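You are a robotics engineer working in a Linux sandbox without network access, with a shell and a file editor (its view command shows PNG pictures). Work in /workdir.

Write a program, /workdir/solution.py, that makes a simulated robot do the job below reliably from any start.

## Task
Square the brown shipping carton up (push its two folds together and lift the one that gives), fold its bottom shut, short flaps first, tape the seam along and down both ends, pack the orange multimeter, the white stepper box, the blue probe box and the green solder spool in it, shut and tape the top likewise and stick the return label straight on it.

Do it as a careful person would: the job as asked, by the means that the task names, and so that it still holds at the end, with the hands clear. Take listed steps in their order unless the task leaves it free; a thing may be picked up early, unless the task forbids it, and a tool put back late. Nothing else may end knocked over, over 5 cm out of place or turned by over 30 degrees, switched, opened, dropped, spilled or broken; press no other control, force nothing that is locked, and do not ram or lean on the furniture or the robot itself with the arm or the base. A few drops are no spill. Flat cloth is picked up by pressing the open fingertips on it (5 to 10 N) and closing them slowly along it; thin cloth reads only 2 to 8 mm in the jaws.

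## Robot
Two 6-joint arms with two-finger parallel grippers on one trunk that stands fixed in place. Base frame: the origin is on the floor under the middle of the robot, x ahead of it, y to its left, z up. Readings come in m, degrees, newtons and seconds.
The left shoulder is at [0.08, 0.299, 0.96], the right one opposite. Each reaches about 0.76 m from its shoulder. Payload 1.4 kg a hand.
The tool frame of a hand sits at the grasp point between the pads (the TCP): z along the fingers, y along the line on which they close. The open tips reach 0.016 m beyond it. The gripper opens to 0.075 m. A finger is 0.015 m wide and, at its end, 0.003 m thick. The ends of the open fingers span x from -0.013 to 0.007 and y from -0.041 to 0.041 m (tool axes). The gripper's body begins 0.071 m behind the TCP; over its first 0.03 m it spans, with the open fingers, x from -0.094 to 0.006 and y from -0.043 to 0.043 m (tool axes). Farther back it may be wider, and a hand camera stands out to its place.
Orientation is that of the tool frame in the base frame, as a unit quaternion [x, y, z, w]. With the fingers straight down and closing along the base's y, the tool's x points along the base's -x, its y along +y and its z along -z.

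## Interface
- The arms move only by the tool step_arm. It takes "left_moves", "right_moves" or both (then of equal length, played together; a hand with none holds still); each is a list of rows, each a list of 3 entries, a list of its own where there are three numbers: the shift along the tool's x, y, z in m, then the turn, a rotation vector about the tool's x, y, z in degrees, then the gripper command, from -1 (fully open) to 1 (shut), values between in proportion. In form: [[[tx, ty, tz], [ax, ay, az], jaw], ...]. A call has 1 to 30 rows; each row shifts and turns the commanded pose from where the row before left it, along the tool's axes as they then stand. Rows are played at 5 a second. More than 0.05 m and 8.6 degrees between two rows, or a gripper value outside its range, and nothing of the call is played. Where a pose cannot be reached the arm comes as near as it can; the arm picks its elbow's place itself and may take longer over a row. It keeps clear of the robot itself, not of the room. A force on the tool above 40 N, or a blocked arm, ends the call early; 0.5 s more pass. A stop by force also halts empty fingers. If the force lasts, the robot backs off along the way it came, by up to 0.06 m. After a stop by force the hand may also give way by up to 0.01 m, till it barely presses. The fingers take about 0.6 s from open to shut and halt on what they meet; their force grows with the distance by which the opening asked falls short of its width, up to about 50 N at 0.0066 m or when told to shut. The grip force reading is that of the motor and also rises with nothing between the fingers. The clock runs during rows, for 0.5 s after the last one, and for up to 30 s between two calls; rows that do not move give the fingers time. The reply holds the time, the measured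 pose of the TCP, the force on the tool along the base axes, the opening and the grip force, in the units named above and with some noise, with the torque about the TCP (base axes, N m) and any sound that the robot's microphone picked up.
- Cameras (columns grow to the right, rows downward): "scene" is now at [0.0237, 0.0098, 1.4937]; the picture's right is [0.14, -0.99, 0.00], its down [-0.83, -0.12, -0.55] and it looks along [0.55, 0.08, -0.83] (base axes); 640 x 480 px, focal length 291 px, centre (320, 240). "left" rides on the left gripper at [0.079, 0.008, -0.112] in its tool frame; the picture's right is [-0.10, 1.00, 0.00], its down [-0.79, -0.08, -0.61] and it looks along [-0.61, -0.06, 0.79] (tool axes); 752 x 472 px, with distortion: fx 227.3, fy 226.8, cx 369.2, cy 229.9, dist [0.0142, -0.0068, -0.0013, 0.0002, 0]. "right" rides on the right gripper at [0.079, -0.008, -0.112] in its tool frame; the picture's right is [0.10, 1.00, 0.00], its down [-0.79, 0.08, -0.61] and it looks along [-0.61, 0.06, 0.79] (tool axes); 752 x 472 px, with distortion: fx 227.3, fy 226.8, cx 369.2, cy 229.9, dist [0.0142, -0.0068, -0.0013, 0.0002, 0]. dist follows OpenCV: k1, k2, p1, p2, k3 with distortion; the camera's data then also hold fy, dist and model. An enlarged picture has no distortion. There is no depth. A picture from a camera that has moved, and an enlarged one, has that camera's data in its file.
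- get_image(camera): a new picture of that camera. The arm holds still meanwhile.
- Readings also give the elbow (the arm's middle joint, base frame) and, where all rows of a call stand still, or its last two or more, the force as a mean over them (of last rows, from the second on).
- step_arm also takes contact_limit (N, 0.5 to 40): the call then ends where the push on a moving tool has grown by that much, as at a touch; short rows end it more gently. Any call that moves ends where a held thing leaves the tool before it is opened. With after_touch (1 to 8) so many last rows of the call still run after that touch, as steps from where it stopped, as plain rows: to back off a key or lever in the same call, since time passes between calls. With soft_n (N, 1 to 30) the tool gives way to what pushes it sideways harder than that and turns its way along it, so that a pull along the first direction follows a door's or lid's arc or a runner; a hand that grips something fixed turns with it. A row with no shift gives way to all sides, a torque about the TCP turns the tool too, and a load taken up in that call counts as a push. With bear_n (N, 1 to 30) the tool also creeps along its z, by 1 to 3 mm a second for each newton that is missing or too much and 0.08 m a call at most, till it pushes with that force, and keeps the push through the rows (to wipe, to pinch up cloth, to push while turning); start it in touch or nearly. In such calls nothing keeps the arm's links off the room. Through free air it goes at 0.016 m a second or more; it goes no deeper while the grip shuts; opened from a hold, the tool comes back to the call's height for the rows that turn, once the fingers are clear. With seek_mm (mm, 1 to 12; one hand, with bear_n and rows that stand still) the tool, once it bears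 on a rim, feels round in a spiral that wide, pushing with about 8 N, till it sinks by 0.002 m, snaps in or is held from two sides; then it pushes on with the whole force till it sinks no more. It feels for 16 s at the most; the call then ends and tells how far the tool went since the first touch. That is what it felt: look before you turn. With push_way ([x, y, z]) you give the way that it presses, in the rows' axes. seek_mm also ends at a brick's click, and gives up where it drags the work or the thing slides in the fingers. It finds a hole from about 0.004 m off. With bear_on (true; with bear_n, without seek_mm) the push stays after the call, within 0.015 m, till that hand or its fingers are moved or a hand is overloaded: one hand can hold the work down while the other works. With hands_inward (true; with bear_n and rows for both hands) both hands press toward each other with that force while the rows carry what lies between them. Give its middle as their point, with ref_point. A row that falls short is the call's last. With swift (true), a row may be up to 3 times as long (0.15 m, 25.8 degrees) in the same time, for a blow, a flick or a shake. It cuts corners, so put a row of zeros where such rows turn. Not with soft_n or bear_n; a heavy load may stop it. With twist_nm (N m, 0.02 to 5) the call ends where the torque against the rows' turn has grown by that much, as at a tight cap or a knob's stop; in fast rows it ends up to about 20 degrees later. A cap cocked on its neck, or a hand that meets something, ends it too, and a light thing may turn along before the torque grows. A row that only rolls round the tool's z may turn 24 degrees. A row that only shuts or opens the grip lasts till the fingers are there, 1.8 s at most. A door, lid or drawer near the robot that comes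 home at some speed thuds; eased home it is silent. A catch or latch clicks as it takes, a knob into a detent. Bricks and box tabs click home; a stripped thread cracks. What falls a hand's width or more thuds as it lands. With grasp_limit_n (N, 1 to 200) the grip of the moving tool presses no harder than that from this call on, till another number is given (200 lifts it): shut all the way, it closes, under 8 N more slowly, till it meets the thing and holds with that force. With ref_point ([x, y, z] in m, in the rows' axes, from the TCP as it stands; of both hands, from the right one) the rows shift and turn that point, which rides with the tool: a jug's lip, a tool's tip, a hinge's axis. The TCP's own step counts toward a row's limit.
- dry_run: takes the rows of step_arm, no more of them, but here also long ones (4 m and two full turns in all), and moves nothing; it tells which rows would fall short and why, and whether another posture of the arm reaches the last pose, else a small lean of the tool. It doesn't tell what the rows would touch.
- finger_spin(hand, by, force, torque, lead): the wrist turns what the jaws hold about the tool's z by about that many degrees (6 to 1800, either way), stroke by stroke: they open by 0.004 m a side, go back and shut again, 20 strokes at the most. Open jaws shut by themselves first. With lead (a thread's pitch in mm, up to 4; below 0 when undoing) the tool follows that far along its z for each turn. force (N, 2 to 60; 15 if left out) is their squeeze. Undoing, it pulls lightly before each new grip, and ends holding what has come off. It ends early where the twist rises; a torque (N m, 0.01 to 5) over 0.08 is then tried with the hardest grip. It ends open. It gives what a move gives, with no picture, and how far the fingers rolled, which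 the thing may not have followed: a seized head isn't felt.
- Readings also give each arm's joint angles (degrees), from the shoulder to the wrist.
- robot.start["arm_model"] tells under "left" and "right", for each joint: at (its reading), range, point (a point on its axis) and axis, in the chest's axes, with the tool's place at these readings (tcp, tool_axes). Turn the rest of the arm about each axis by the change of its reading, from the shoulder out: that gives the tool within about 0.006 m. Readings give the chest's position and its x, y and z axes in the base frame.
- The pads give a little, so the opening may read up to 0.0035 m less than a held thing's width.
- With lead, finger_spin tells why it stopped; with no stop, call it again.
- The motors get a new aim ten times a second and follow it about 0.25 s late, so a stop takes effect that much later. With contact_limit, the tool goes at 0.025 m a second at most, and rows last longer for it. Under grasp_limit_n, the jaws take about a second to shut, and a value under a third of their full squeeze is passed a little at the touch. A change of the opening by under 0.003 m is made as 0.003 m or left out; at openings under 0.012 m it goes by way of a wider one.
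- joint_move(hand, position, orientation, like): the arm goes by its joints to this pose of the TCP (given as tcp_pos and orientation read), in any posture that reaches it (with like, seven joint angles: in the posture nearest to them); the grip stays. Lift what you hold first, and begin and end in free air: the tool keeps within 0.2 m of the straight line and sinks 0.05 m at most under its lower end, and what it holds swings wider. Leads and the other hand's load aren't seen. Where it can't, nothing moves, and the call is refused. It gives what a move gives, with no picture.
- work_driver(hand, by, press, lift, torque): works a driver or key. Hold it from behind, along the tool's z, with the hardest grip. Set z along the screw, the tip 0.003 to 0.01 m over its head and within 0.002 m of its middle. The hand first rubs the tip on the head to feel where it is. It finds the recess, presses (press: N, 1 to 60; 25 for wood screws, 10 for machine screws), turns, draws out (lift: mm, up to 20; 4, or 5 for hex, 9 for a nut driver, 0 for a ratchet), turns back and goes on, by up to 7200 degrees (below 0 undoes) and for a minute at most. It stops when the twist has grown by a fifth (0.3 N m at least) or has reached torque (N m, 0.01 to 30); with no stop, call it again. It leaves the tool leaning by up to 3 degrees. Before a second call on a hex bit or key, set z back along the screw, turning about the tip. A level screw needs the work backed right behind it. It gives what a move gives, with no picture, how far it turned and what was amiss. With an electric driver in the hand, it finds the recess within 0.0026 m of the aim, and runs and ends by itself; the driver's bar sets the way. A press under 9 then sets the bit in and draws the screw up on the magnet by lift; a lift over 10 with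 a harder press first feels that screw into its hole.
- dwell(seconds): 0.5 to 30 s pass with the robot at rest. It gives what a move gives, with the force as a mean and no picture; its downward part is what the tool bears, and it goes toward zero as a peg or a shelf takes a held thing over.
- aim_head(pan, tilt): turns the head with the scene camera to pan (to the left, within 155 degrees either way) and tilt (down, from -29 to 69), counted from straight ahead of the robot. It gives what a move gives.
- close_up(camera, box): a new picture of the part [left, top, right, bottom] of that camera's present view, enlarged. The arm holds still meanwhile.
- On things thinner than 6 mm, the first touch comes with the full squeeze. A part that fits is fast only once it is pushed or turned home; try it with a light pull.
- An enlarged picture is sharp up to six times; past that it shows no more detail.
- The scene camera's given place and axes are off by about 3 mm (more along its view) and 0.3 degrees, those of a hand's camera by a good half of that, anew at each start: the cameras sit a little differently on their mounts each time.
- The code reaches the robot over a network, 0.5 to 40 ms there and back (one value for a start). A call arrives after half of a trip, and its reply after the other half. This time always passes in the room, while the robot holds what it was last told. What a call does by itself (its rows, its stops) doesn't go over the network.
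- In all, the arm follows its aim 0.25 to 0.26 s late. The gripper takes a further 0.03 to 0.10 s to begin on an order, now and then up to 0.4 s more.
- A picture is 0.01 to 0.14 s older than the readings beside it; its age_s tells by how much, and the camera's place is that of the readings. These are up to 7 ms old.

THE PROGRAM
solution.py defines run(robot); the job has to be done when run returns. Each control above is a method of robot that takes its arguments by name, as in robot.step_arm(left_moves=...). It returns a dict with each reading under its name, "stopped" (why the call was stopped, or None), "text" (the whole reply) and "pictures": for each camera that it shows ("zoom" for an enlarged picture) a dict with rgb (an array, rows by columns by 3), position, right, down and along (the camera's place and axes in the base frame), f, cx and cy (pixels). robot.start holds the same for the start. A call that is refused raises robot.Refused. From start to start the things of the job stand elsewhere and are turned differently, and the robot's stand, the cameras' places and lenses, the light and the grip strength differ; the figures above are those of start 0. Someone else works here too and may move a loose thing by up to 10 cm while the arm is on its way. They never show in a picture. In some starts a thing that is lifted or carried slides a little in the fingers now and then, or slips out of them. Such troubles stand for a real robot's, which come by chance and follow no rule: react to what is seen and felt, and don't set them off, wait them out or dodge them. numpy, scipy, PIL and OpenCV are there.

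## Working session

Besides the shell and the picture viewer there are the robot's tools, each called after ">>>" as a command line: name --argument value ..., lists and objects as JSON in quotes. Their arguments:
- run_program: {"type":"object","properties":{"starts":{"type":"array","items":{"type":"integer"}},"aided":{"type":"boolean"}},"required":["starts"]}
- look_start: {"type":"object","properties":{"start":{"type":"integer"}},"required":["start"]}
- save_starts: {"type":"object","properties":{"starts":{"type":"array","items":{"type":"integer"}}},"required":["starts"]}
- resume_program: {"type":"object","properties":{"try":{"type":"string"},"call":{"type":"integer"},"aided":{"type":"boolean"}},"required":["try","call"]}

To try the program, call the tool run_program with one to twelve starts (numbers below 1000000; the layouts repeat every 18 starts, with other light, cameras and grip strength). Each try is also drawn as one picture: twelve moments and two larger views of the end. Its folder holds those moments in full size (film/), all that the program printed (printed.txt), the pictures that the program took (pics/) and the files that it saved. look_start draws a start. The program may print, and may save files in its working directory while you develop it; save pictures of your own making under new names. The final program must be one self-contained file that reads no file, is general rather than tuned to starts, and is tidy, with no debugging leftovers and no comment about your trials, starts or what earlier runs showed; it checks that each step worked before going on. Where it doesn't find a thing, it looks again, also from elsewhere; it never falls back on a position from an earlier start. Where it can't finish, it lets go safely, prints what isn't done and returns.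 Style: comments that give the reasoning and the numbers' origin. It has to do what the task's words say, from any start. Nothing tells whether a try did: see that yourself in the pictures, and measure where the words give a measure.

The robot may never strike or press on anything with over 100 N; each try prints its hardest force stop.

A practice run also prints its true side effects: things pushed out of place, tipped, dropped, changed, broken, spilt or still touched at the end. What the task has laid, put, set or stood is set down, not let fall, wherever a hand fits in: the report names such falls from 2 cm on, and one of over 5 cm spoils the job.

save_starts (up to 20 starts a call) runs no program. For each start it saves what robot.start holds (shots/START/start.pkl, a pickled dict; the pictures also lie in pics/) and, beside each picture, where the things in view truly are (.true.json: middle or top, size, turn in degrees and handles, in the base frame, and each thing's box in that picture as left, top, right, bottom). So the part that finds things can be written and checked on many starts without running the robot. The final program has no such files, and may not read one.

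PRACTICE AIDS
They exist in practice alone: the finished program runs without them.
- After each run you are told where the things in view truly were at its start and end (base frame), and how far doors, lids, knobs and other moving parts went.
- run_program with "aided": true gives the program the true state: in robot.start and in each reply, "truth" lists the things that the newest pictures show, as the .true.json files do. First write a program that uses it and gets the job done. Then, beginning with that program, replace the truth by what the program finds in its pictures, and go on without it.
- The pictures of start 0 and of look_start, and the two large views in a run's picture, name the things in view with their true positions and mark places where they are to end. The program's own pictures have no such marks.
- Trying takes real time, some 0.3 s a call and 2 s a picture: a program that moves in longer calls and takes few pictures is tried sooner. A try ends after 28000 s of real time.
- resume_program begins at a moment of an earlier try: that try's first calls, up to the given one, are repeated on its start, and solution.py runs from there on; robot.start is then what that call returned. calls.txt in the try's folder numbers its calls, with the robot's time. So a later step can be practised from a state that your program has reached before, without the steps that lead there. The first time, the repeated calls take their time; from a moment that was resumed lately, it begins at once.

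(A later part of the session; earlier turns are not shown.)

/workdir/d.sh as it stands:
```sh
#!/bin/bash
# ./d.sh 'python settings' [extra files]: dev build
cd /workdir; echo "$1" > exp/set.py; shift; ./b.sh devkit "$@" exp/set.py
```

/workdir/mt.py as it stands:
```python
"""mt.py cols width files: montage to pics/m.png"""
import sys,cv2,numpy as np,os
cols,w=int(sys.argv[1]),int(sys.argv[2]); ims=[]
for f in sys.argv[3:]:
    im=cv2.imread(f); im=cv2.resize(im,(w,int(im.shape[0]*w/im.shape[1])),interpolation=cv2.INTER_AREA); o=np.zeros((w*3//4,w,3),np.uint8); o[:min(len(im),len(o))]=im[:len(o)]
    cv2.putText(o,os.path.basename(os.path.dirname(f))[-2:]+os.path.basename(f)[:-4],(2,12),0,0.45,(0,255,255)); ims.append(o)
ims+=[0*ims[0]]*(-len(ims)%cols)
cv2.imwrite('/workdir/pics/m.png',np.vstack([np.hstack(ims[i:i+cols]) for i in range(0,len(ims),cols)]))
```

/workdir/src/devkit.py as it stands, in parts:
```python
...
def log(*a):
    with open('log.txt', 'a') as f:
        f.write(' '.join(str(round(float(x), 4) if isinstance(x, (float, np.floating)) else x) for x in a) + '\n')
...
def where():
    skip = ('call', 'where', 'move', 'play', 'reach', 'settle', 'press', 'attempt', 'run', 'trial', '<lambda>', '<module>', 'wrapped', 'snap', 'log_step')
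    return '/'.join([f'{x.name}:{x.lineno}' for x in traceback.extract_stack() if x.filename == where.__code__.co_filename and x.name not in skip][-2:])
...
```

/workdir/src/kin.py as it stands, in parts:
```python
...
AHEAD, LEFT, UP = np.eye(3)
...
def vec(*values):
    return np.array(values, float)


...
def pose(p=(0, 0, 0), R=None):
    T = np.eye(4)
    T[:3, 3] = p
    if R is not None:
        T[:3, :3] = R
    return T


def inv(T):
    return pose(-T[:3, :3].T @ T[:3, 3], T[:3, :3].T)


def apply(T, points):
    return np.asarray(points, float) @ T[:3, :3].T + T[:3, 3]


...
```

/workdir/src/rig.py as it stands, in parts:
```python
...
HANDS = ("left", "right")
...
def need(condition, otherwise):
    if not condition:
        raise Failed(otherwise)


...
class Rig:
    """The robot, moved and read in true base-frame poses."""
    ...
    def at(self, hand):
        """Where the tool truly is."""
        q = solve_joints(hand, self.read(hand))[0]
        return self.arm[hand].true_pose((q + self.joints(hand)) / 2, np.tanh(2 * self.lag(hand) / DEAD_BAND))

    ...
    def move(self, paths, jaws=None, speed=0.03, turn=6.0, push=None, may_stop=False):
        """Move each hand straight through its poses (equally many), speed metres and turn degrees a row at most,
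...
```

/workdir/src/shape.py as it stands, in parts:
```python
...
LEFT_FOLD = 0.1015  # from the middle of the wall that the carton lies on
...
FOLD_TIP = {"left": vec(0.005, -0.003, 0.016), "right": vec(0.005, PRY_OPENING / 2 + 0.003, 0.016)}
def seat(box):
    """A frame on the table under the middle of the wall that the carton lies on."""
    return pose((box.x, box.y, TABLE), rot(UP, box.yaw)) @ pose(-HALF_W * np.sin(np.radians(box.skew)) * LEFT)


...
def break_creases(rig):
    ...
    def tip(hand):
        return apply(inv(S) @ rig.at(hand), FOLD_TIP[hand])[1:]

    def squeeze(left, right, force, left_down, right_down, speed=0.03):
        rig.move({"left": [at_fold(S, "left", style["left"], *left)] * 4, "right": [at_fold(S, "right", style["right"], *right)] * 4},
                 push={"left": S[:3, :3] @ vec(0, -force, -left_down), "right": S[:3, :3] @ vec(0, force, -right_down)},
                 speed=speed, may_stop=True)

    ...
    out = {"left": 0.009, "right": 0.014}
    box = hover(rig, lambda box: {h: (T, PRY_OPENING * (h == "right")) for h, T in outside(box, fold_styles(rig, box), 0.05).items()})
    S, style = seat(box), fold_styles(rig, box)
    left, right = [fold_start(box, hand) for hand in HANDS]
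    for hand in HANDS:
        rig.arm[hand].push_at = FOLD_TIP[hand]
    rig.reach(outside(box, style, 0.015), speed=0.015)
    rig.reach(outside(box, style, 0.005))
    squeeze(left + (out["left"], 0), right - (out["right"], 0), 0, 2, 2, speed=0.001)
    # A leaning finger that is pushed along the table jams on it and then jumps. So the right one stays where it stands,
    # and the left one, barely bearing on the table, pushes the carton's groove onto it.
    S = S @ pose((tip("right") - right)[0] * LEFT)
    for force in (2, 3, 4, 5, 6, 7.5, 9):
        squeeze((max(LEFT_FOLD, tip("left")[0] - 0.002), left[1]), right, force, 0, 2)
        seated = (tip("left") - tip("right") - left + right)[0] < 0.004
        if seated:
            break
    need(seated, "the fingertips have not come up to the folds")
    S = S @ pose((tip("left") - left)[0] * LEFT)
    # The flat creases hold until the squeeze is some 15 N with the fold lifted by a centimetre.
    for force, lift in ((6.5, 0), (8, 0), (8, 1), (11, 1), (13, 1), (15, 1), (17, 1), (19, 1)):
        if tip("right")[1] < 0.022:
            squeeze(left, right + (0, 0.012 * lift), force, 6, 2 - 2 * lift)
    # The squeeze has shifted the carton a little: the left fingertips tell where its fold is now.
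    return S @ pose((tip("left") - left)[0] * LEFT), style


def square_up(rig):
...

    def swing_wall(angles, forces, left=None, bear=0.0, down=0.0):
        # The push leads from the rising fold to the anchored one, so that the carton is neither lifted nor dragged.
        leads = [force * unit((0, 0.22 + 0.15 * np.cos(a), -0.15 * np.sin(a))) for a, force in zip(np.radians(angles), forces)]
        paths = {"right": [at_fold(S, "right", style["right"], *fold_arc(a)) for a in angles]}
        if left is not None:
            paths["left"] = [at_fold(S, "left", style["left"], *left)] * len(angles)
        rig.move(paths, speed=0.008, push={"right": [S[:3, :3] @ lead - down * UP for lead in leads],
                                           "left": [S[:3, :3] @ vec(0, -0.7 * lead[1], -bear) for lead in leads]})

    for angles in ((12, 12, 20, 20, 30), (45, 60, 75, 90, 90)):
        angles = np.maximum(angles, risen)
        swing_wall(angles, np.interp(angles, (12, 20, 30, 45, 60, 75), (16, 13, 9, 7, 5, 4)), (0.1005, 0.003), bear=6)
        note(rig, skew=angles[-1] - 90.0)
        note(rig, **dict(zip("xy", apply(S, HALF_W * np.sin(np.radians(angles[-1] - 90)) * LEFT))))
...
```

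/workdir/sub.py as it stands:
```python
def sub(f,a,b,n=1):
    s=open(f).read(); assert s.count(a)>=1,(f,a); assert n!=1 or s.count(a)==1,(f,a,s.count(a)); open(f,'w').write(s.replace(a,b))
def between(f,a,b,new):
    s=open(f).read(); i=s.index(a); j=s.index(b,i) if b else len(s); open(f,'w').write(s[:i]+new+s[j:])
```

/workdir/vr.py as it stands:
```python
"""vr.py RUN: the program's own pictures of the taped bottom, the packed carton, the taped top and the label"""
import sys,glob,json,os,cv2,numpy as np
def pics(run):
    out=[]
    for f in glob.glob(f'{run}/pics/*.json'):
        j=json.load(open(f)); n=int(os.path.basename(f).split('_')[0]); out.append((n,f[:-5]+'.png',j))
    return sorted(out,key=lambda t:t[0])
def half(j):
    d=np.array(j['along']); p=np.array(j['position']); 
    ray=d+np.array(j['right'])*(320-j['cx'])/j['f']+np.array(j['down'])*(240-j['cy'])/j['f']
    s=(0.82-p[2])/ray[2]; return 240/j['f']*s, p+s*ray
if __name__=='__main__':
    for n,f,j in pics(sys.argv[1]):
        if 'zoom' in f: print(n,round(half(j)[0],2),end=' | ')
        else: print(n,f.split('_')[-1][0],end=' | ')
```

```bash
cd /workdir && for s in 68 70 60; do echo == $s; cut -c1-260 runs/170_start$s/log.txt | grep -v "^ *see\|^ *fit" | head -50; done; python3 vr.py runs/170_start68
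```

```text
== 68
found {'leaflet': '(0.698 -0.102 0.6)', 'carton': '(0.490 -0.101 10.3) sk-88.0 lying f0 n0', 'gun': '(0.473 -0.446 10.6)', 'feeder': '(0.642 0.188 1.9)', 'multimeter': '(0.528 0.320 -77.0)', 'stepper box': '(0.410 0.194 -41.8)', 'probe box': '(0.516 0.181 -76.
== 0 feel for the table [call 98 t 74]
== 1 square the carton up [call 117 t 145]
   0:112/1,387/8 2:107/4,381/8 3:92/13,367/8 6:79/9,342/8 8:78/9,340/8 8:78/9,335/9 11:74/11,308/12 12:61/14,258/21 14:51/21,242/24
  >> could not : the carton has not opened
    at mishap [160] l: p[0.435 0.027 0.766] miss[ -7.5 -34.3  11.3] F[-3.  1.  4.] w0.0 r: p[ 0.499 -0.241  0.816] miss[-44.1  51.5  -8.3] F[ 8. -2. -4.] w0.0129
     [0.451, 0.054, 0.742] y-80 t0 LW=2 
   0:110/1,386/8 2:105/4,380/8 3:97/6,373/8 4:90/8,366/8 6:88/3,361/9 8:87/3,360/9 8:87/3,360/17 11:86/3,357/18 13:85/4,355/19 15:85/4,354/19 17:84/4,352/20 19:83/4,351/21
  STOPPED call 214 square_up:1596/swing_wall:1591 stopped in row 10 (left hand): the force on the tool passed its limit at 40 N (the readings are from after the
  >> could not : stopped in row 10 (left hand): the force on the tool passed its limit at 40 N (the readings are from after the stop); the commanded pose is now the measured one
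    at mishap [214] l: p[0.486 0.107 0.755] miss[0. 0. 0.] F[-1.  3.  2.] w0.0 r: p[ 0.476 -0.275  0.81 ] miss[0. 0. 0.] F[-2. -2.  2.] w0.0129
     [0.493, -0.008, 0.747] y-92 t3 LW=16 
   resync 223 park:817 l [ 0.2  0.  -1.7  1.1  1.  -0.1]
   resync 225 park:817 r [ 0.2 -2.1  0.   0.6  1.3 -0.1]
FAILED: stopped in row 10 (left hand): the force on the tool passed its limit at 40 N (the readings are from after the stop); the commanded pose is now the measured one
== 70
found {'leaflet': '(0.652 0.017 0.9)', 'carton': '(0.439 -0.026 16.0) sk-88.0 lying f0 n0', 'gun': '(0.428 -0.334 7.8)', 'feeder': '(0.582 0.305 0.1)', 'multimeter': '(0.417 0.273 -2.8)', 'stepper box': '(0.427 0.409 -48.9)', 'probe box': '(0.510 0.395 3.7)', 
== 0 feel for the table [call 96 t 73]
== 1 square the carton up [call 116 t 149]
   0:110/2,386/9 2:108/2,384/9 3:98/2,373/9 4:92/3,367/9 6:91/2,364/9 8:90/2,363/10 8:90/2,362/15 11:89/2,360/16 13:89/2,359/16 15:88/2,357/16 17:87/2,356/17 19:86/2,354/16
     (0.495 -0.065 3.8) sk-4.2 lying f0 n0 | [0.501, -0.063, 0.742] y-87 t0 
== end [call 173 t 300]
== 60
found {'leaflet': '(0.653 -0.004 0.0)', 'carton': '(0.483 -0.006 0.7) sk-88.0 lying f0 n0', 'gun': '(0.421 -0.343 10.2)', 'feeder': '(0.590 0.305 0.3)', 'multimeter': '(0.462 0.262 -0.1)', 'stepper box': '(0.341 0.407 -2.1)', 'probe box': '(0.326 0.303 -10.8)'
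== 0 feel for the table [call 98 t 73]
== 1 square the carton up [call 122 t 160]
   0:110/1,386/8 2:103/2,379/8 3:94/4,369/8 4:92/4,367/8 5:92/4,367/8 6:92/2,366/9 8:92/3,365/9 8:93/3,365/19 11:91/3,362/19 13:91/3,361/20 15:90/3,359/20 17:90/3,358/20 19:89/3,357/21
     (0.490 -0.074 9.1) sk-3.2 lying f0 n0 | [0.493, -0.066, 0.742] y-81 t0 
== end [call 180 t 311]
0 l | 0 s | 0 r | 4 s | 5 0.27 | 6 0.28 | 7 0.27 | 10 l | 13 l | 17 l | 20 l | 24 l | 27 l | 31 l | 34 l | 37 l | 41 l | 45 r | 49 r | 52 r | 56 r | 59 r | 63 r | 66 r | 69 r | 73 r | 76 r | 78 s | 79 0.25 | 80 0.25 | 81 0.25 | 87 0.25 | 88 0.25 | 89 0.25 | 90 0.25 | 91 0.25 | 93 0.25 | 94 0.25 | 95 0.25 | 96 0.25 | 98 0.25 | 99 0.25 | 100 0.25 | 101 0.25 | 102 0.25 | 103 0.25 | 104 0.25 | 105 0.25 | 106 0.25 | 108 0.25 | 109 0.25 | 110 0.25 | 111 0.25 | 112 0.25 | 136 0.25 | 137 0.25 | 138 0.17 | 144 0.24 | 161 0.17 | 165 0.24 | 186 0.18 | 187 0.24 | 188 l | 189 r | 200 0.25 | 201 0.25 | 202 0.17 | 206 0.24 | 222 0.17 | 226 0.24 | 248 0.24 | 249 l | 250 r | 
```

```bash
cd /workdir && ls runs/170_start68/pics | grep -E "^(1[34]|16|20|22)[0-9]_" | grep png; ls runs/170_start68/film; sed -n 140,225p runs/170_start68/calls.txt | cut -c1-150 | awk 'NR%1==0' | tail -32
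```

```text
136_zoom.png
137_zoom.png
138_zoom.png
144_zoom.png
161_zoom.png
165_zoom.png
200_zoom.png
201_zoom.png
202_zoom.png
206_zoom.png
222_zoom.png
226_zoom.png
00_0s.png
01_15s.png
02_36s.png
03_67s.png
04_89s.png
05_120s.png
06_159s.png
07_190s.png
08_239s.png
09_288s.png
10_362s.png
11_404s.png
194 351.6 s close_up
195 353.2 s step_arm
196 354.3 s step_arm
197 355.5 s step_arm
198 356.6 s step_arm
199 357.7 s step_arm
200 358.8 s step_arm
201 360.0 s step_arm
202 362.1 s step_arm
203 363.4 s step_arm
204 364.9 s step_arm
205 366.3 s step_arm
206 367.6 s step_arm
207 368.9 s step_arm
208 370.2 s step_arm
209 371.6 s step_arm
210 372.9 s step_arm
211 374.2 s step_arm
212 375.6 s step_arm
213 376.9 s step_arm
214 379.2 s step_arm
215 379.3 s close_up
216 379.3 s get_image
217 379.4 s get_image
218 380.5 s step_arm
219 382.6 s step_arm
220 383.7 s step_arm
221 385.9 s step_arm
222 395.5 s step_arm
223 396.2 s joint_move
224 402.9 s step_arm
225 403.7 s joint_move
```

```bash
cd /workdir && sed -n 1,260p src/rig.py
```

```text
from kin import *

# ---- The robot in true poses -----------------------------------------------------------------------------------------

HANDS = ("left", "right")
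OPEN, SHUT = -1.0, 1.0
MAX_OPENING = 0.075
TABLE = 0.74

# Joint friction leaves each motor this many degrees short of its command; the gears' play loses a little more.
DEAD_BAND = vec(0.5, 1.5, 1.0, 1.35, 0.9, 0.8)
SAG = vec(0, -0.25, -0.2, 0, 0, 0)
STIFFNESS = np.radians(vec(80, 80, 80, 10, 10, 10))  # N m per degree
PLAY = vec(0.2, 0.07, 0.03, 0.05, 0.08, 0.06)
TIP = vec(0, 0, 0.016)
NO_PUSH = np.zeros(3)


def jaw_for(width):
    return float(np.clip(1 - 2 * width / MAX_OPENING, -1, 1))


class Failed(Exception):
    """A step that cannot be finished."""


def need(condition, otherwise):
    if not condition:
        raise Failed(otherwise)


class Camera:
    """A picture with its pinhole model (the lens distortion is taken out)."""

    def __init__(self, picture):
        self.rgb = np.ascontiguousarray(picture["rgb"])
        self.K = np.array([[picture["f"], 0, picture["cx"] - 0.5], [0, picture.get("fy", picture["f"]), picture["cy"] - 0.5], [0, 0, 1.0]])
        if picture.get("dist") is not None and np.any(picture["dist"]):
            self.rgb = cv2.undistort(self.rgb, self.K, np.asarray(picture["dist"], float))
        R = np.column_stack([picture["right"], picture["down"], picture["along"]])
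        self.T = pose(picture["position"], Rotation.from_matrix(R).as_matrix())

    def project(self, points):
        c = apply(inv(self.T), points) @ self.K.T
        return c[..., :2] / np.maximum(c[..., 2:], 1e-6)

    def own_rays(self, pixels):
        pixels = np.asarray(pixels, float)
        rays = np.concatenate([pixels, np.ones(pixels.shape[:-1] + (1,))], -1) @ np.linalg.inv(self.K).T
        return rays / np.linalg.norm(rays, axis=-1, keepdims=True)

    def rays(self, pixels):
        return self.own_rays(pixels) @ self.T[:3, :3].T

    def on_plane(self, pixels, point, normal=UP):
        rays = self.rays(pixels)
        return self.T[:3, 3] + rays * (((np.asarray(point) - self.T[:3, 3]) @ normal) / (rays @ normal))[..., None]

    def at_height(self, pixels, z):
        return self.on_plane(pixels, (0, 0, z))


def small_pose(x):
    """A pose from a shift (m) and a rotation vector (degrees)."""
    return pose(x[:3], Rotation.from_rotvec(np.radians(x[3:6])).as_matrix())


class Arm:
    """One arm: its errors (found by calibrate) and what it was last told."""

    def __init__(self, hand, aim):
        self.hand = hand
        self.zero, self.base, self.mount = np.zeros(6), np.zeros(3), np.eye(4)
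        self.aim, self.goal, self.jaw, self.adrift = aim, aim, OPEN, False
        self.heading, self.trim = np.zeros(6), np.zeros(6)
        self.push, self.push_at, self.weight_at, self.bend = NO_PUSH, TIP, TIP, np.zeros(6)
        self.empty()

    def empty(self):
        self.held, self.grasp, self.load, self.weight = None, None, np.zeros((0, 4)), 0.0

    def hold(self, name, blocks, grasp):
        """Note a carried thing: its blocks, and the tool's pose, both in the thing's own frame."""
        self.held, self.grasp, self.load = name, grasp, np.vstack([block.balls(grasp) for block in blocks])

    def true_pose(self, q, heading):
        return pose(self.base) @ links(self.hand, q + self.zero - PLAY * heading)[-1]

    def joints_for(self, T):
        return solve_joints(self.hand, pose(-self.base) @ T)[0] - self.zero

    def margin(self, T):
        """Degrees that the tightest joint has to spare at this true pose."""
        q, spare = solve_joints(self.hand, pose(-self.base) @ T)
        q = q - self.zero
        return min(spare + 6, np.min(q - JOINT_LOW), np.min(JOINT_HIGH - q))

    def eased(self, T, spare=0):
        """The pose itself if it is in reach, or else pitched about the fingertips by as little as will do."""
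        if self.margin(T) > spare:
            return T
        tip = apply(T, TIP)
        across = np.cross(UP, tip - vec(YAW_AXIS_X, SIDE[self.hand] * YAW_AXIS_Y, 0))
        pitched = (pose(tip, rot(across, angle)) @ pose(-tip) @ T for angle in sorted(range(-40, 41), key=abs))
        return next((P for P in pitched if self.margin(P) > spare), T)

    def command_for(self, T, push):
        """The pose to command so that the tool comes to rest at T: each joint is led by its dead band."""
        T = self.eased(T)
        q = self.joints_for(T)
        change = q - self.joints_for(self.goal)
        self.heading = np.clip(self.heading + change / 0.15, -1, 1)
        self.trim = self.trim * np.exp(-np.abs(change).max() / 30)
        self.goal, self.push = T, push
        torque = joint_torques(self.hand, q, self.push_at, self.push) + joint_torques(self.hand, q, self.weight_at, self.weight * UP)
        self.bend = torque / STIFFNESS
        q = q + (DEAD_BAND + PLAY) * self.heading + SAG + self.bend + self.trim
        return links(self.hand, np.clip(q, JOINT_LOW + 0.5, JOINT_HIGH - 0.5))[-1]


class Rig:
    """The robot, moved and read in true base-frame poses."""

    def __init__(self, robot):
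        self.robot, self.reply = robot, robot.start
        self.arm = {h: Arm(h, self.read(h)) for h in HANDS}
        self.head_mount, self.offset = np.eye(4), np.zeros(3)
        self.world, self.heard = {}, ""
        # What the survey finds: the head camera's whole view, the table's colour and edges, the leaflet's drawings.
        self.overview = self.grey = self.table_edge = self.table_sides = self.drawings = None
        # What is chosen on the way: the carton's working place, the gun's first place, and how things are held.
        self.place = self.gun_home = self.carried = self.label_side = None

    def read(self, hand):
        return pose(self.reply[hand + "_tcp_pos"], Rotation.from_quat(self.reply[hand + "_orientation"]).as_matrix())

    def joints(self, hand):
        return np.array(self.reply[hand + "_joint angles"])[[0, 1, 3, 4, 5, 6]]

    def lag(self, hand):
        return solve_joints(hand, self.arm[hand].aim)[0] - self.joints(hand)

    def at(self, hand):
        """Where the tool truly is."""
        q = solve_joints(hand, self.read(hand))[0]
        return self.arm[hand].true_pose((q + self.joints(hand)) / 2, np.tanh(2 * self.lag(hand) / DEAD_BAND))

    def goal(self, hand):
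        return self.arm[hand].goal

    def miss(self, hand):
        """How far the point that does the pushing is from where it should be."""
        return apply(self.at(hand), self.arm[hand].push_at) - apply(self.goal(hand), self.arm[hand].push_at)

    def force(self, hand):
        return np.array(self.reply.get(hand + "_mean force", self.reply[hand + "_wrist_force"]))

    def width(self, hand):
        return self.reply[hand + "_width"]

    def sounds(self):
        """What was heard during the moves since this was last asked."""
        heard, self.heard = self.heard, ""
        return heard

    def is_free(self, hand):
        """It neither pinches nor presses anything."""
        arm = self.arm[hand]
        return not arm.push.any() and (arm.held or arm.jaw < SHUT or self.width(hand) < 0.001)

    def move(self, paths, jaws=None, speed=0.03, turn=6.0, push=None, may_stop=False):
        """Move each hand straight through its poses (equally many), speed metres and turn degrees a row at most,
        while the force that it exerts changes to push."""
        paths = {h: [p] if np.ndim(p) == 2 else list(p) for h, p in paths.items()}
        for h, jaw in (jaws or {}).items():
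            self.arm[h].jaw = jaw
        fine, shares = self.subdivide({h: [self.goal(h)] + paths[h] for h in paths}, speed, turn)
        aims = {}
        for h in paths:
            arm, count = self.arm[h], len(paths[h])
            wanted = np.asarray((push or {}).get(h, arm.push), float)
            pushes = np.linspace(arm.push, wanted, count + 1) if wanted.ndim == 1 else np.vstack([arm.push, wanted])
            pushes = np.column_stack([np.interp(shares, range(count + 1), part) for part in pushes.T])
            aims[h] = [arm.aim] + [arm.command_for(T, force) for T, force in zip(fine[h], pushes)]
        rows = self.subdivide(aims, 0.049, 8.4)[0]
        while any(rows.values()):
            if not self.play(rows):
                need(may_stop, self.reply["stopped"])
                return False
        return True

    def play(self, rows):
        """Take one call's worth of poses off the lists and send them. Tells whether the call ran to its end."""
        moves, back_in_reach = {h + "_moves": [] for h in rows}, []
        for _ in range(min(30, *map(len, rows.values()))):
            for h, poses in rows.items():
                arm = self.arm[h]
                step, arm.aim = inv(arm.aim) @ poses[0], poses.pop(0)
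                moves[h + "_moves"].append([step[:3, 3].tolist(), rotvec(step[:3, :3]).tolist(), arm.jaw])
                # At the very end of its reach the arm may fall short by a little without saying so.
                if solve_joints(h, arm.aim)[1] < 0:
                    arm.adrift = True
                elif arm.adrift and not arm.push.any():
                    back_in_reach.append(h)
            if back_in_reach:
                break
        self.reply = self.robot.step_arm(**moves)
        self.heard += self.reply["text"].partition("heard:")[2].partition("\n")[0]
        stopped, text = self.reply["stopped"], self.reply["text"]
        for h in rows:
            if stopped:
                self.restart(h)
            elif h in back_in_reach or h + " hand out of reach" in text:
                self.go_to_aim(h)
        return not stopped

    @staticmethod
    def subdivide(paths, speed, turn):
        fine, shares = {h: [] for h in paths}, []
        for k in range(1, len(next(iter(paths.values())))):
            gaps = [inv(path[k - 1]) @ path[k] for path in paths.values()]
            count = max(max(np.linalg.norm(g[:3, 3]) / speed, np.linalg.norm(rotvec(g[:3, :3])) / turn) for g in gaps)
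            count = max(1, int(np.ceil(count - 1e-6)))
            for h, path in paths.items():
                fine[h] += [blend(path[k - 1], path[k], (i + 1) / count) for i in range(count)]
            shares += [k - 1 + (i + 1) / count for i in range(count)]
        return fine, shares

    def restart(self, hand):
        """After a stop the robot goes on from where the tool stands."""
        arm = self.arm[hand]
        arm.aim, arm.adrift = self.read(hand), False
        arm.goal, arm.heading, arm.trim, arm.push = self.at(hand), np.zeros(6), np.zeros(6), np.zeros(3)

    def reach(self, paths, jaws=None, within=0.0015, **options):
        """Move as above, ease to a halt, and trim the commands until the tools stand at their goals."""
        paths = {h: [self.goal(h)] + ([p] if np.ndim(p) == 2 else list(p)) for h, p in paths.items()}
        length = max(max(np.linalg.norm(p[-1][:3, 3] - p[-2][:3, 3]) for p in paths.values()), 1e-6)
        ease = [1 - left / length for left in (0.025, 0.01, 0.003) if left < 0.8 * length] + [1, 1]
        self.move({h: p[1:-1] + [blend(p[-2], p[-1], s) for s in ease] for h, p in paths.items()}, jaws, **options)
        self.settle(*paths, within=within)

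    def settle(self, *hands, within=0.0015, tries=3):
        for _ in range(tries):
            off = [h for h in hands if np.linalg.norm(self.at(h)[:3, 3] - self.goal(h)[:3, 3]) > within]
            if not off:
                break
            for h in off:
                arm = self.arm[h]
                miss = arm.joints_for(arm.goal) - arm.joints_for(self.at(h))
                # A joint that has to go on gets its miss added; one that has to turn back first crosses its dead band.
                lag, far = self.lag(h) - SAG - arm.bend, np.abs(miss) > 0.1
                onward = lag * np.sign(miss) > 0.6 * DEAD_BAND
                change = np.where(far, np.where(onward, miss, miss + 0.9 * DEAD_BAND * np.sign(miss) - lag), 0)
                heading = np.where(far, np.sign(miss), arm.heading)
                arm.trim = np.clip(arm.trim + change - (DEAD_BAND + PLAY) * (heading - arm.heading), -3, 3)
                arm.heading = heading
            self.move({h: [self.goal(h)] * 3 for h in off})

    def swing(self, hand, T):
```

```bash
cd /workdir && ls runs/170_start68/pics | tail -30; P=runs/170_start68/pics; python3 mt.py 2 800 $P/161_zoom.png $P/165_zoom.png $P/222_zoom.png $P/226_zoom.png
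```

```text
161_zoom.json
161_zoom.png
165_zoom.json
165_zoom.png
186_zoom.json
186_zoom.png
187_zoom.json
187_zoom.png
188_left.json
188_left.png
189_right.json
189_right.png
200_zoom.json
200_zoom.png
201_zoom.json
201_zoom.png
202_zoom.json
202_zoom.png
206_zoom.json
206_zoom.png
222_zoom.json
222_zoom.png
226_zoom.json
226_zoom.png
248_zoom.json
248_zoom.png
249_left.json
249_left.png
250_right.json
250_right.png
```

View /workdir/pics/m.png

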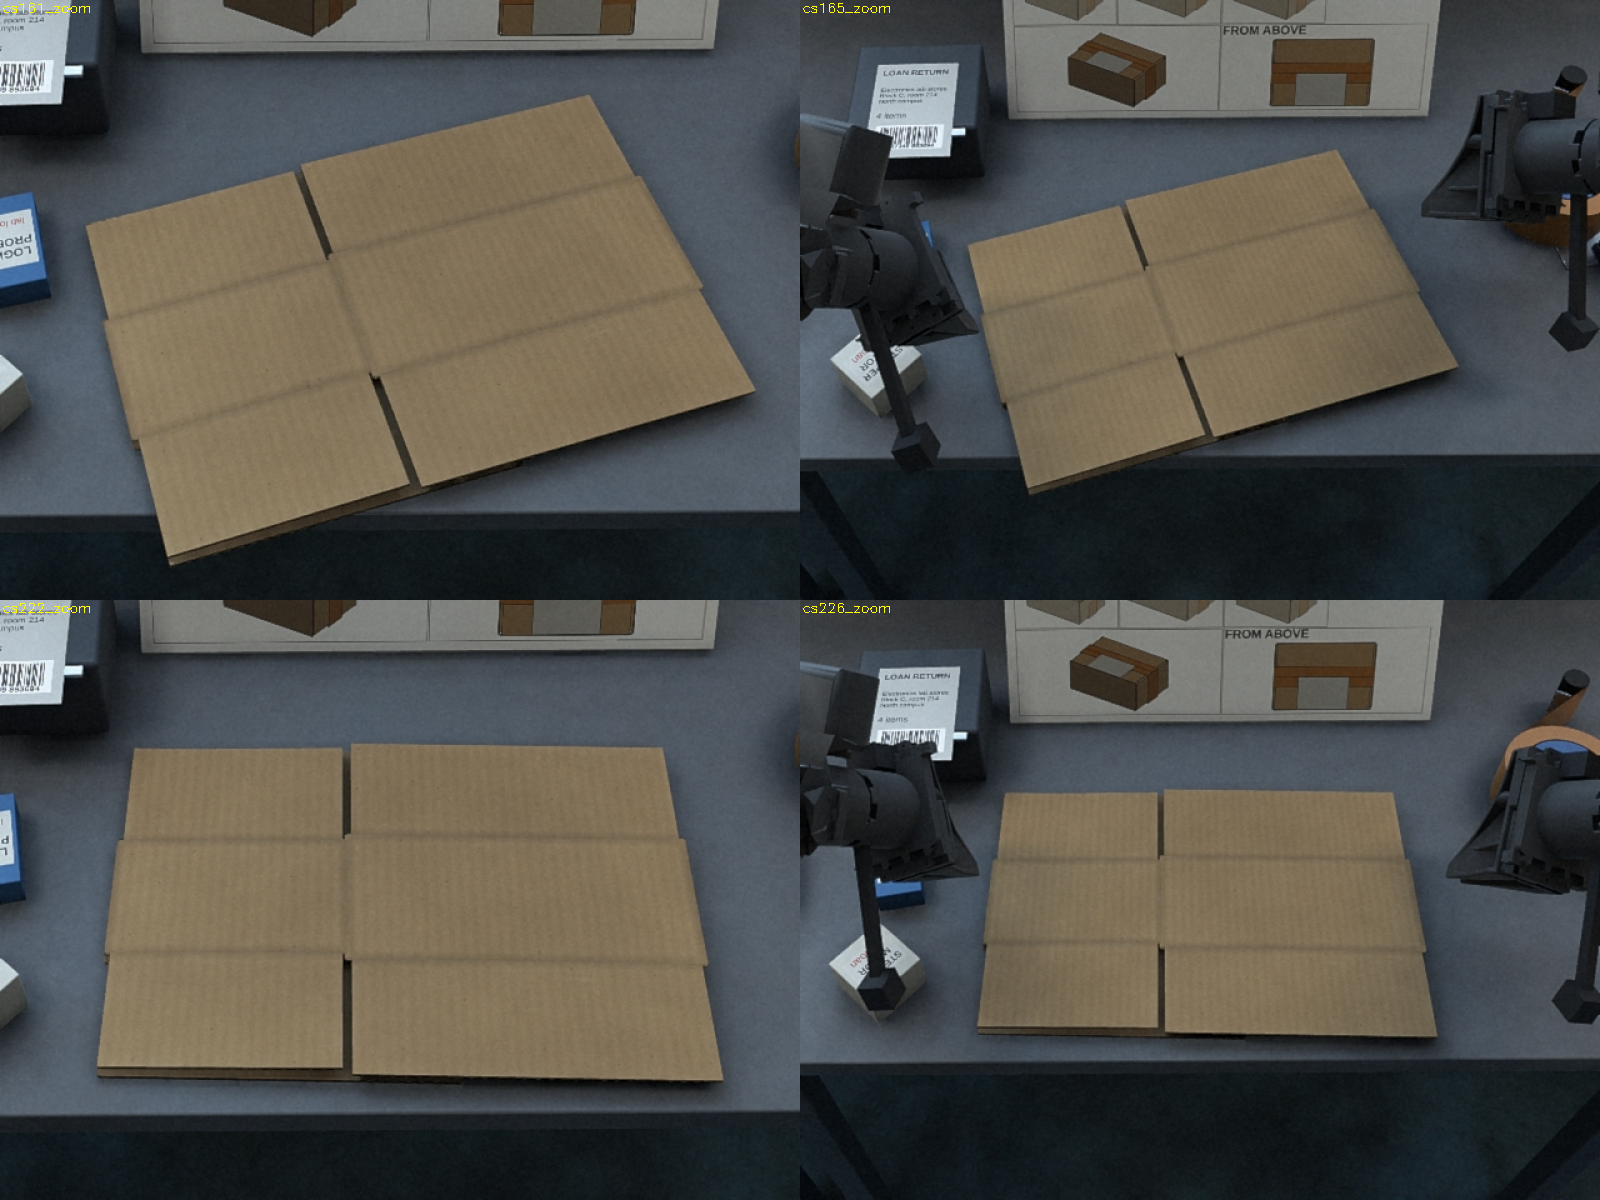

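```bash
cd /workdir && P=runs/170_start68/pics; python3 mt.py 2 800 $P/186_zoom.png $P/188_left.png $P/248_zoom.png $P/249_left.png $P/250_right.png $P/189_right.png
```

```text
(no output)
```

View /workdir/pics/m.png

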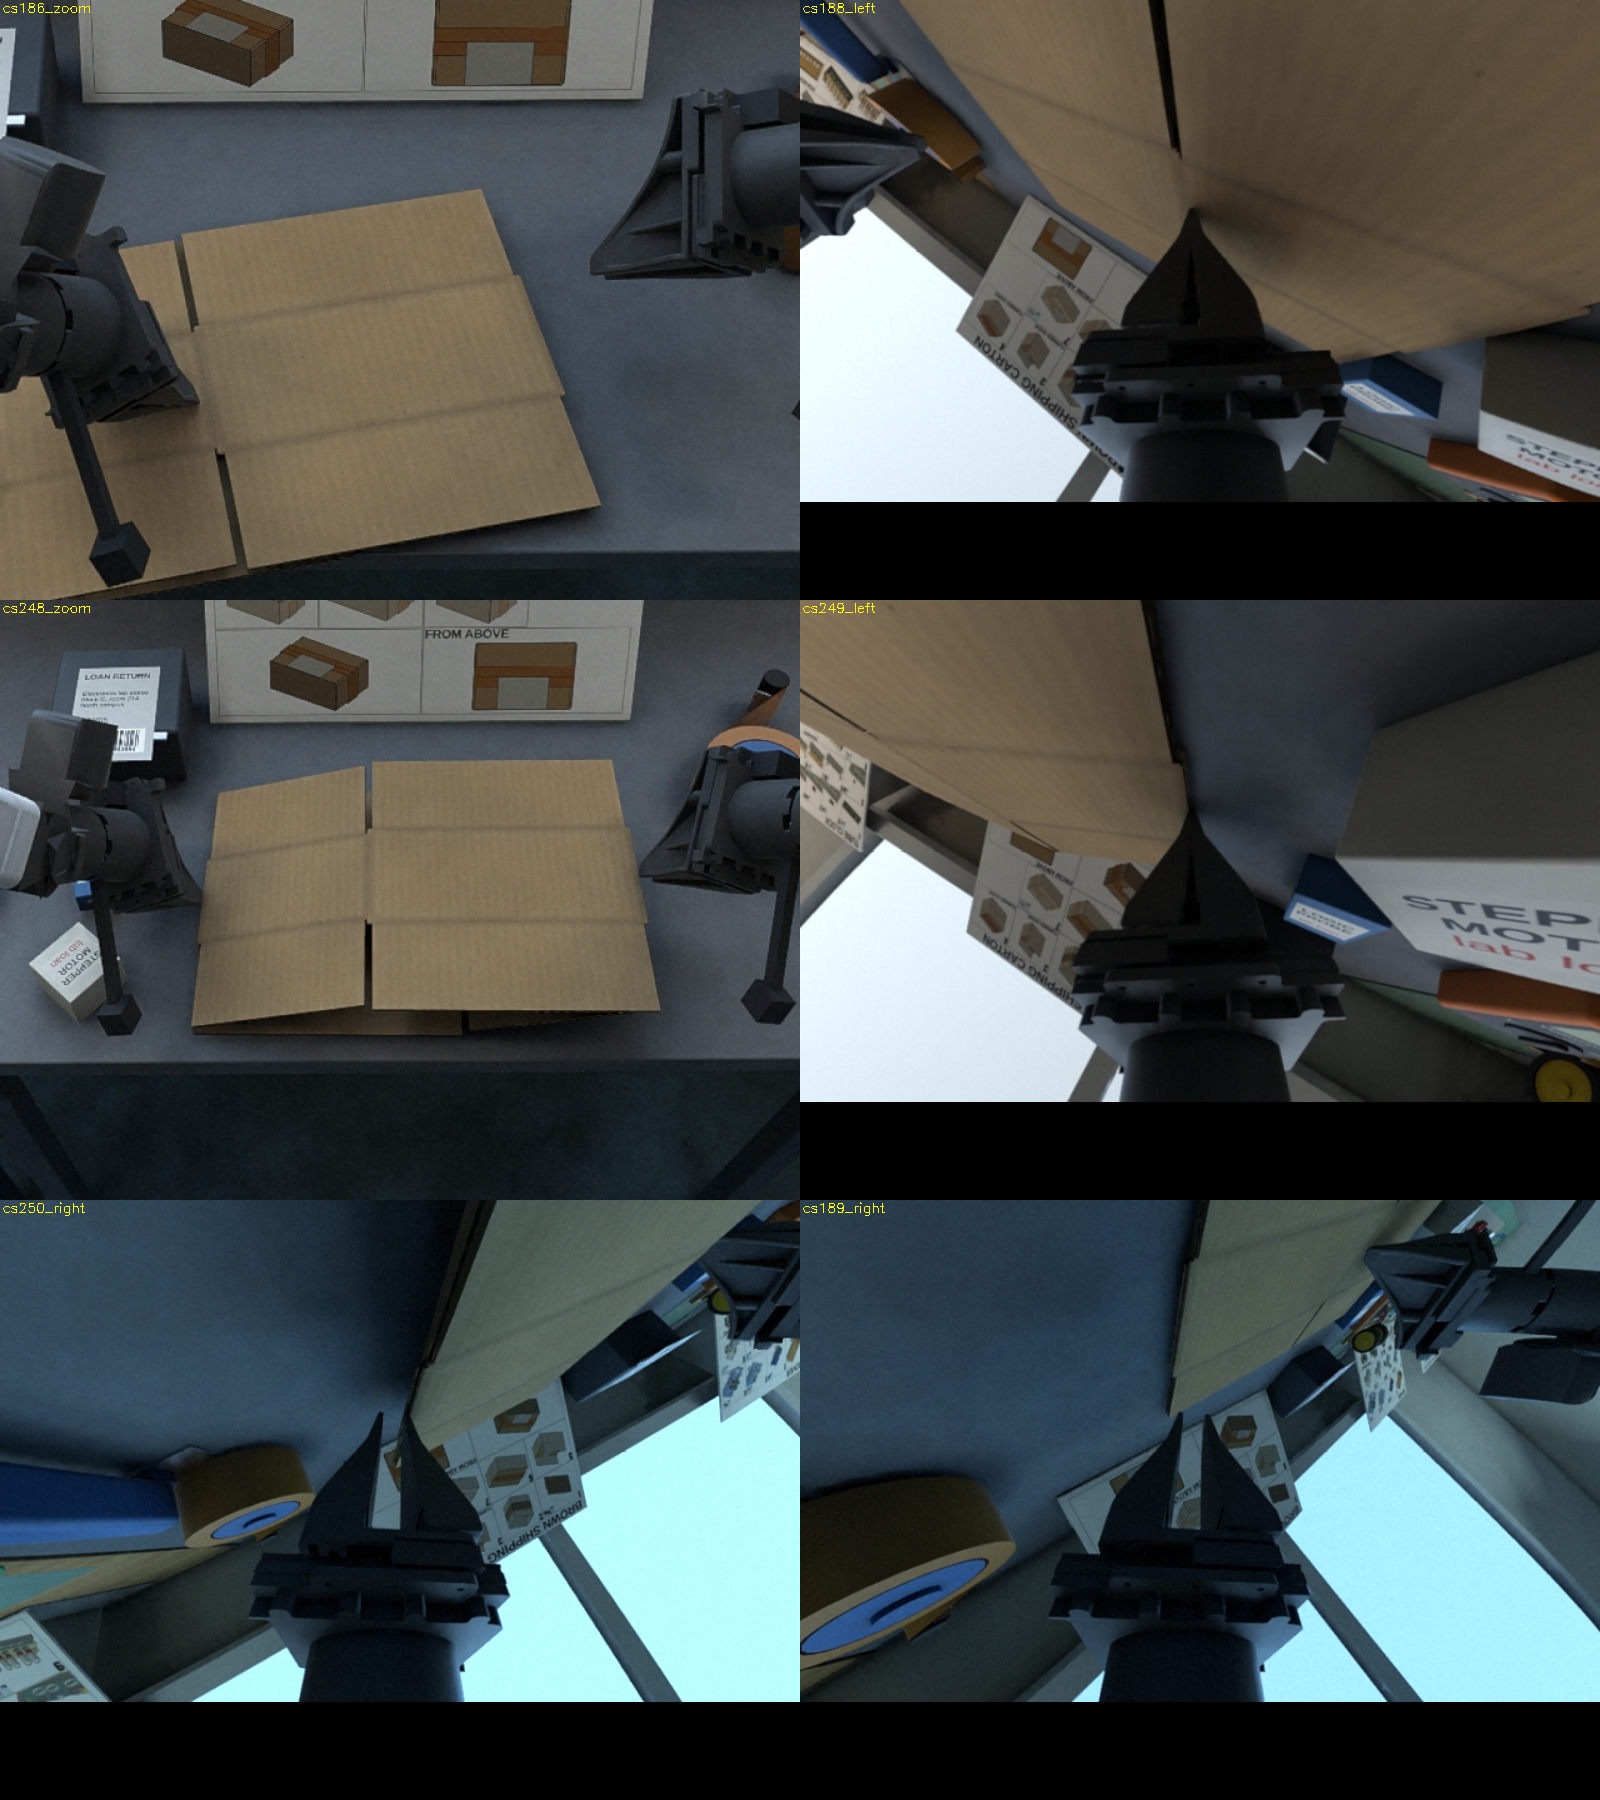

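```bash
cd /workdir && cp src/shape.py /tmp/shape_169.py && python3 - <<'E'
from sub import *
f='src/shape.py'
sub(f,'''    squeeze(left + (out["left"], 0), right - (out["right"], 0), 0, 2, 2, speed=0.001)
    # A leaning finger that is pushed along the table jams on it and then jumps. So the right one stays where it stands,
    # and the left one, barely bearing on the table, pushes the carton's groove onto it.
    S = S @ pose((tip("right") - right)[0] * LEFT)
    for force in (2, 3, 4, 5, 6, 7.5, 9):
        squeeze((max(LEFT_FOLD, tip("left")[0] - 0.002), left[1]), right, force, 0, 2)
        seated = (tip("left") - tip("right") - left + right)[0] < 0.004
        if seated:
            break
''','''    squeeze(left + (out["left"], 0), right - (out["right"], 0), 0, 0.5, 2, speed=0.001)
    # A leaning finger that is pushed along the table jams on it and then jumps. So the right one stays where it stands,
    # and the left one, barely bearing on the table, pushes the carton's groove onto it. A push that meets nothing
    # swings the soft wrist, and the tip rises 2.5 mm a newton; so the push grows only where the tip has stalled.
    S = S @ pose((tip("right") - right)[0] * LEFT)
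    force, down = 1.0, 0.5
    for _ in range(18):
        before = tip("left")[0]
        squeeze((max(LEFT_FOLD, before - 0.003), left[1]), right, force, down, 2)
        across, up = tip("left")
        seated = up < 0.006 and across - tip("right")[0] < left[0] - right[0] + 0.004
        if seated:
            break
        if up > 0.0045:
            down += 1
        elif before - across < 0.002:
            force, down = force + 1, down + 0.25
''')
sub(f,'''            squeeze(left, right + (0, 0.012 * lift), force, 6, 2 - 2 * lift)
''','''            squeeze(left, right + (0, 0.012 * lift), force, 6, 2 - 2 * lift)
            need(tip("left")[1] < 0.007, "the left fingertip has ridden over its fold")
''')
sub(f,'''    def swing_wall(angles, forces, left=None, bear=0.0, down=0.0):''','''    def swing_wall(angles, forces, left=None, bear=0.0, down=0.0, may_stop=False):''')
sub(f,'''        rig.move(paths, speed=0.008, push={"right": [S[:3, :3] @ lead - down * UP for lead in leads],
                                           "left": [S[:3, :3] @ vec(0, -0.7 * lead[1], -bear) for lead in leads]})

    for angles in ((12, 12, 20, 20, 30), (45, 60, 75, 90, 90)):
        angles = np.maximum(angles, risen)
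        swing_wall(angles, np.interp(angles, (12, 20, 30, 45, 60, 75), (16, 13, 9, 7, 5, 4)), (0.1005, 0.003), bear=6)
''','''        pushes = {"right": [S[:3, :3] @ lead - down * UP for lead in leads],
                  "left": [S[:3, :3] @ vec(0, -0.7 * lead[1], -bear) for lead in leads]}
        return rig.move(paths, speed=0.008, push=pushes, may_stop=may_stop)

    for angles in ((12, 12, 20, 20, 30), (45, 60, 75, 90, 90)):
        # The jerk of a crease that gives can set off a force stop; the fingertips then go on from where they stand.
        for last in (False, False, True):
            angles = np.maximum(angles, risen)
            forces = np.interp(angles, (12, 20, 30, 45, 60, 75), (16, 13, 9, 7, 5, 4))
            if swing_wall(angles, forces, (0.1005, 0.003), bear=6, may_stop=not last):
                break
            across, up = apply(inv(S) @ rig.at("right"), FOLD_TIP["right"])[1:]
            risen = np.degrees(np.arctan2(up, -0.108 - across))
''')
E
cat > exp/y.py <<'E'
_bc = break_creases
def break_creases(rig):
    plain = Rig.move; out = []
    def wrapped(self, paths, *a, **k):
        ok = plain(self, paths, *a, **k)
        if 'squeeze' in where():
            S = seat(self.world['carton']); l, r = [1000 * apply(inv(S) @ self.at(h), FOLD_TIP[h])[1:] for h in HANDS]
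            out.append(f"{abs(k['push']['left'][1]):.0f}v{abs(k['push']['left'][2]):.0f}:{l[0]:.0f}/{l[1]:.0f},{l[0]-r[0]:.0f}/{r[1]:.0f}" + '!' * (not ok))
        return ok
    Rig.move = wrapped
    try: return _bc(rig)
    finally: Rig.move = plain; log('  SQ', *out)
E
./d.sh 'FROM, UNTIL, TRIES, VERBOSE = None, 1, 2, True' exp/y.py
```

```text
(no output)
```

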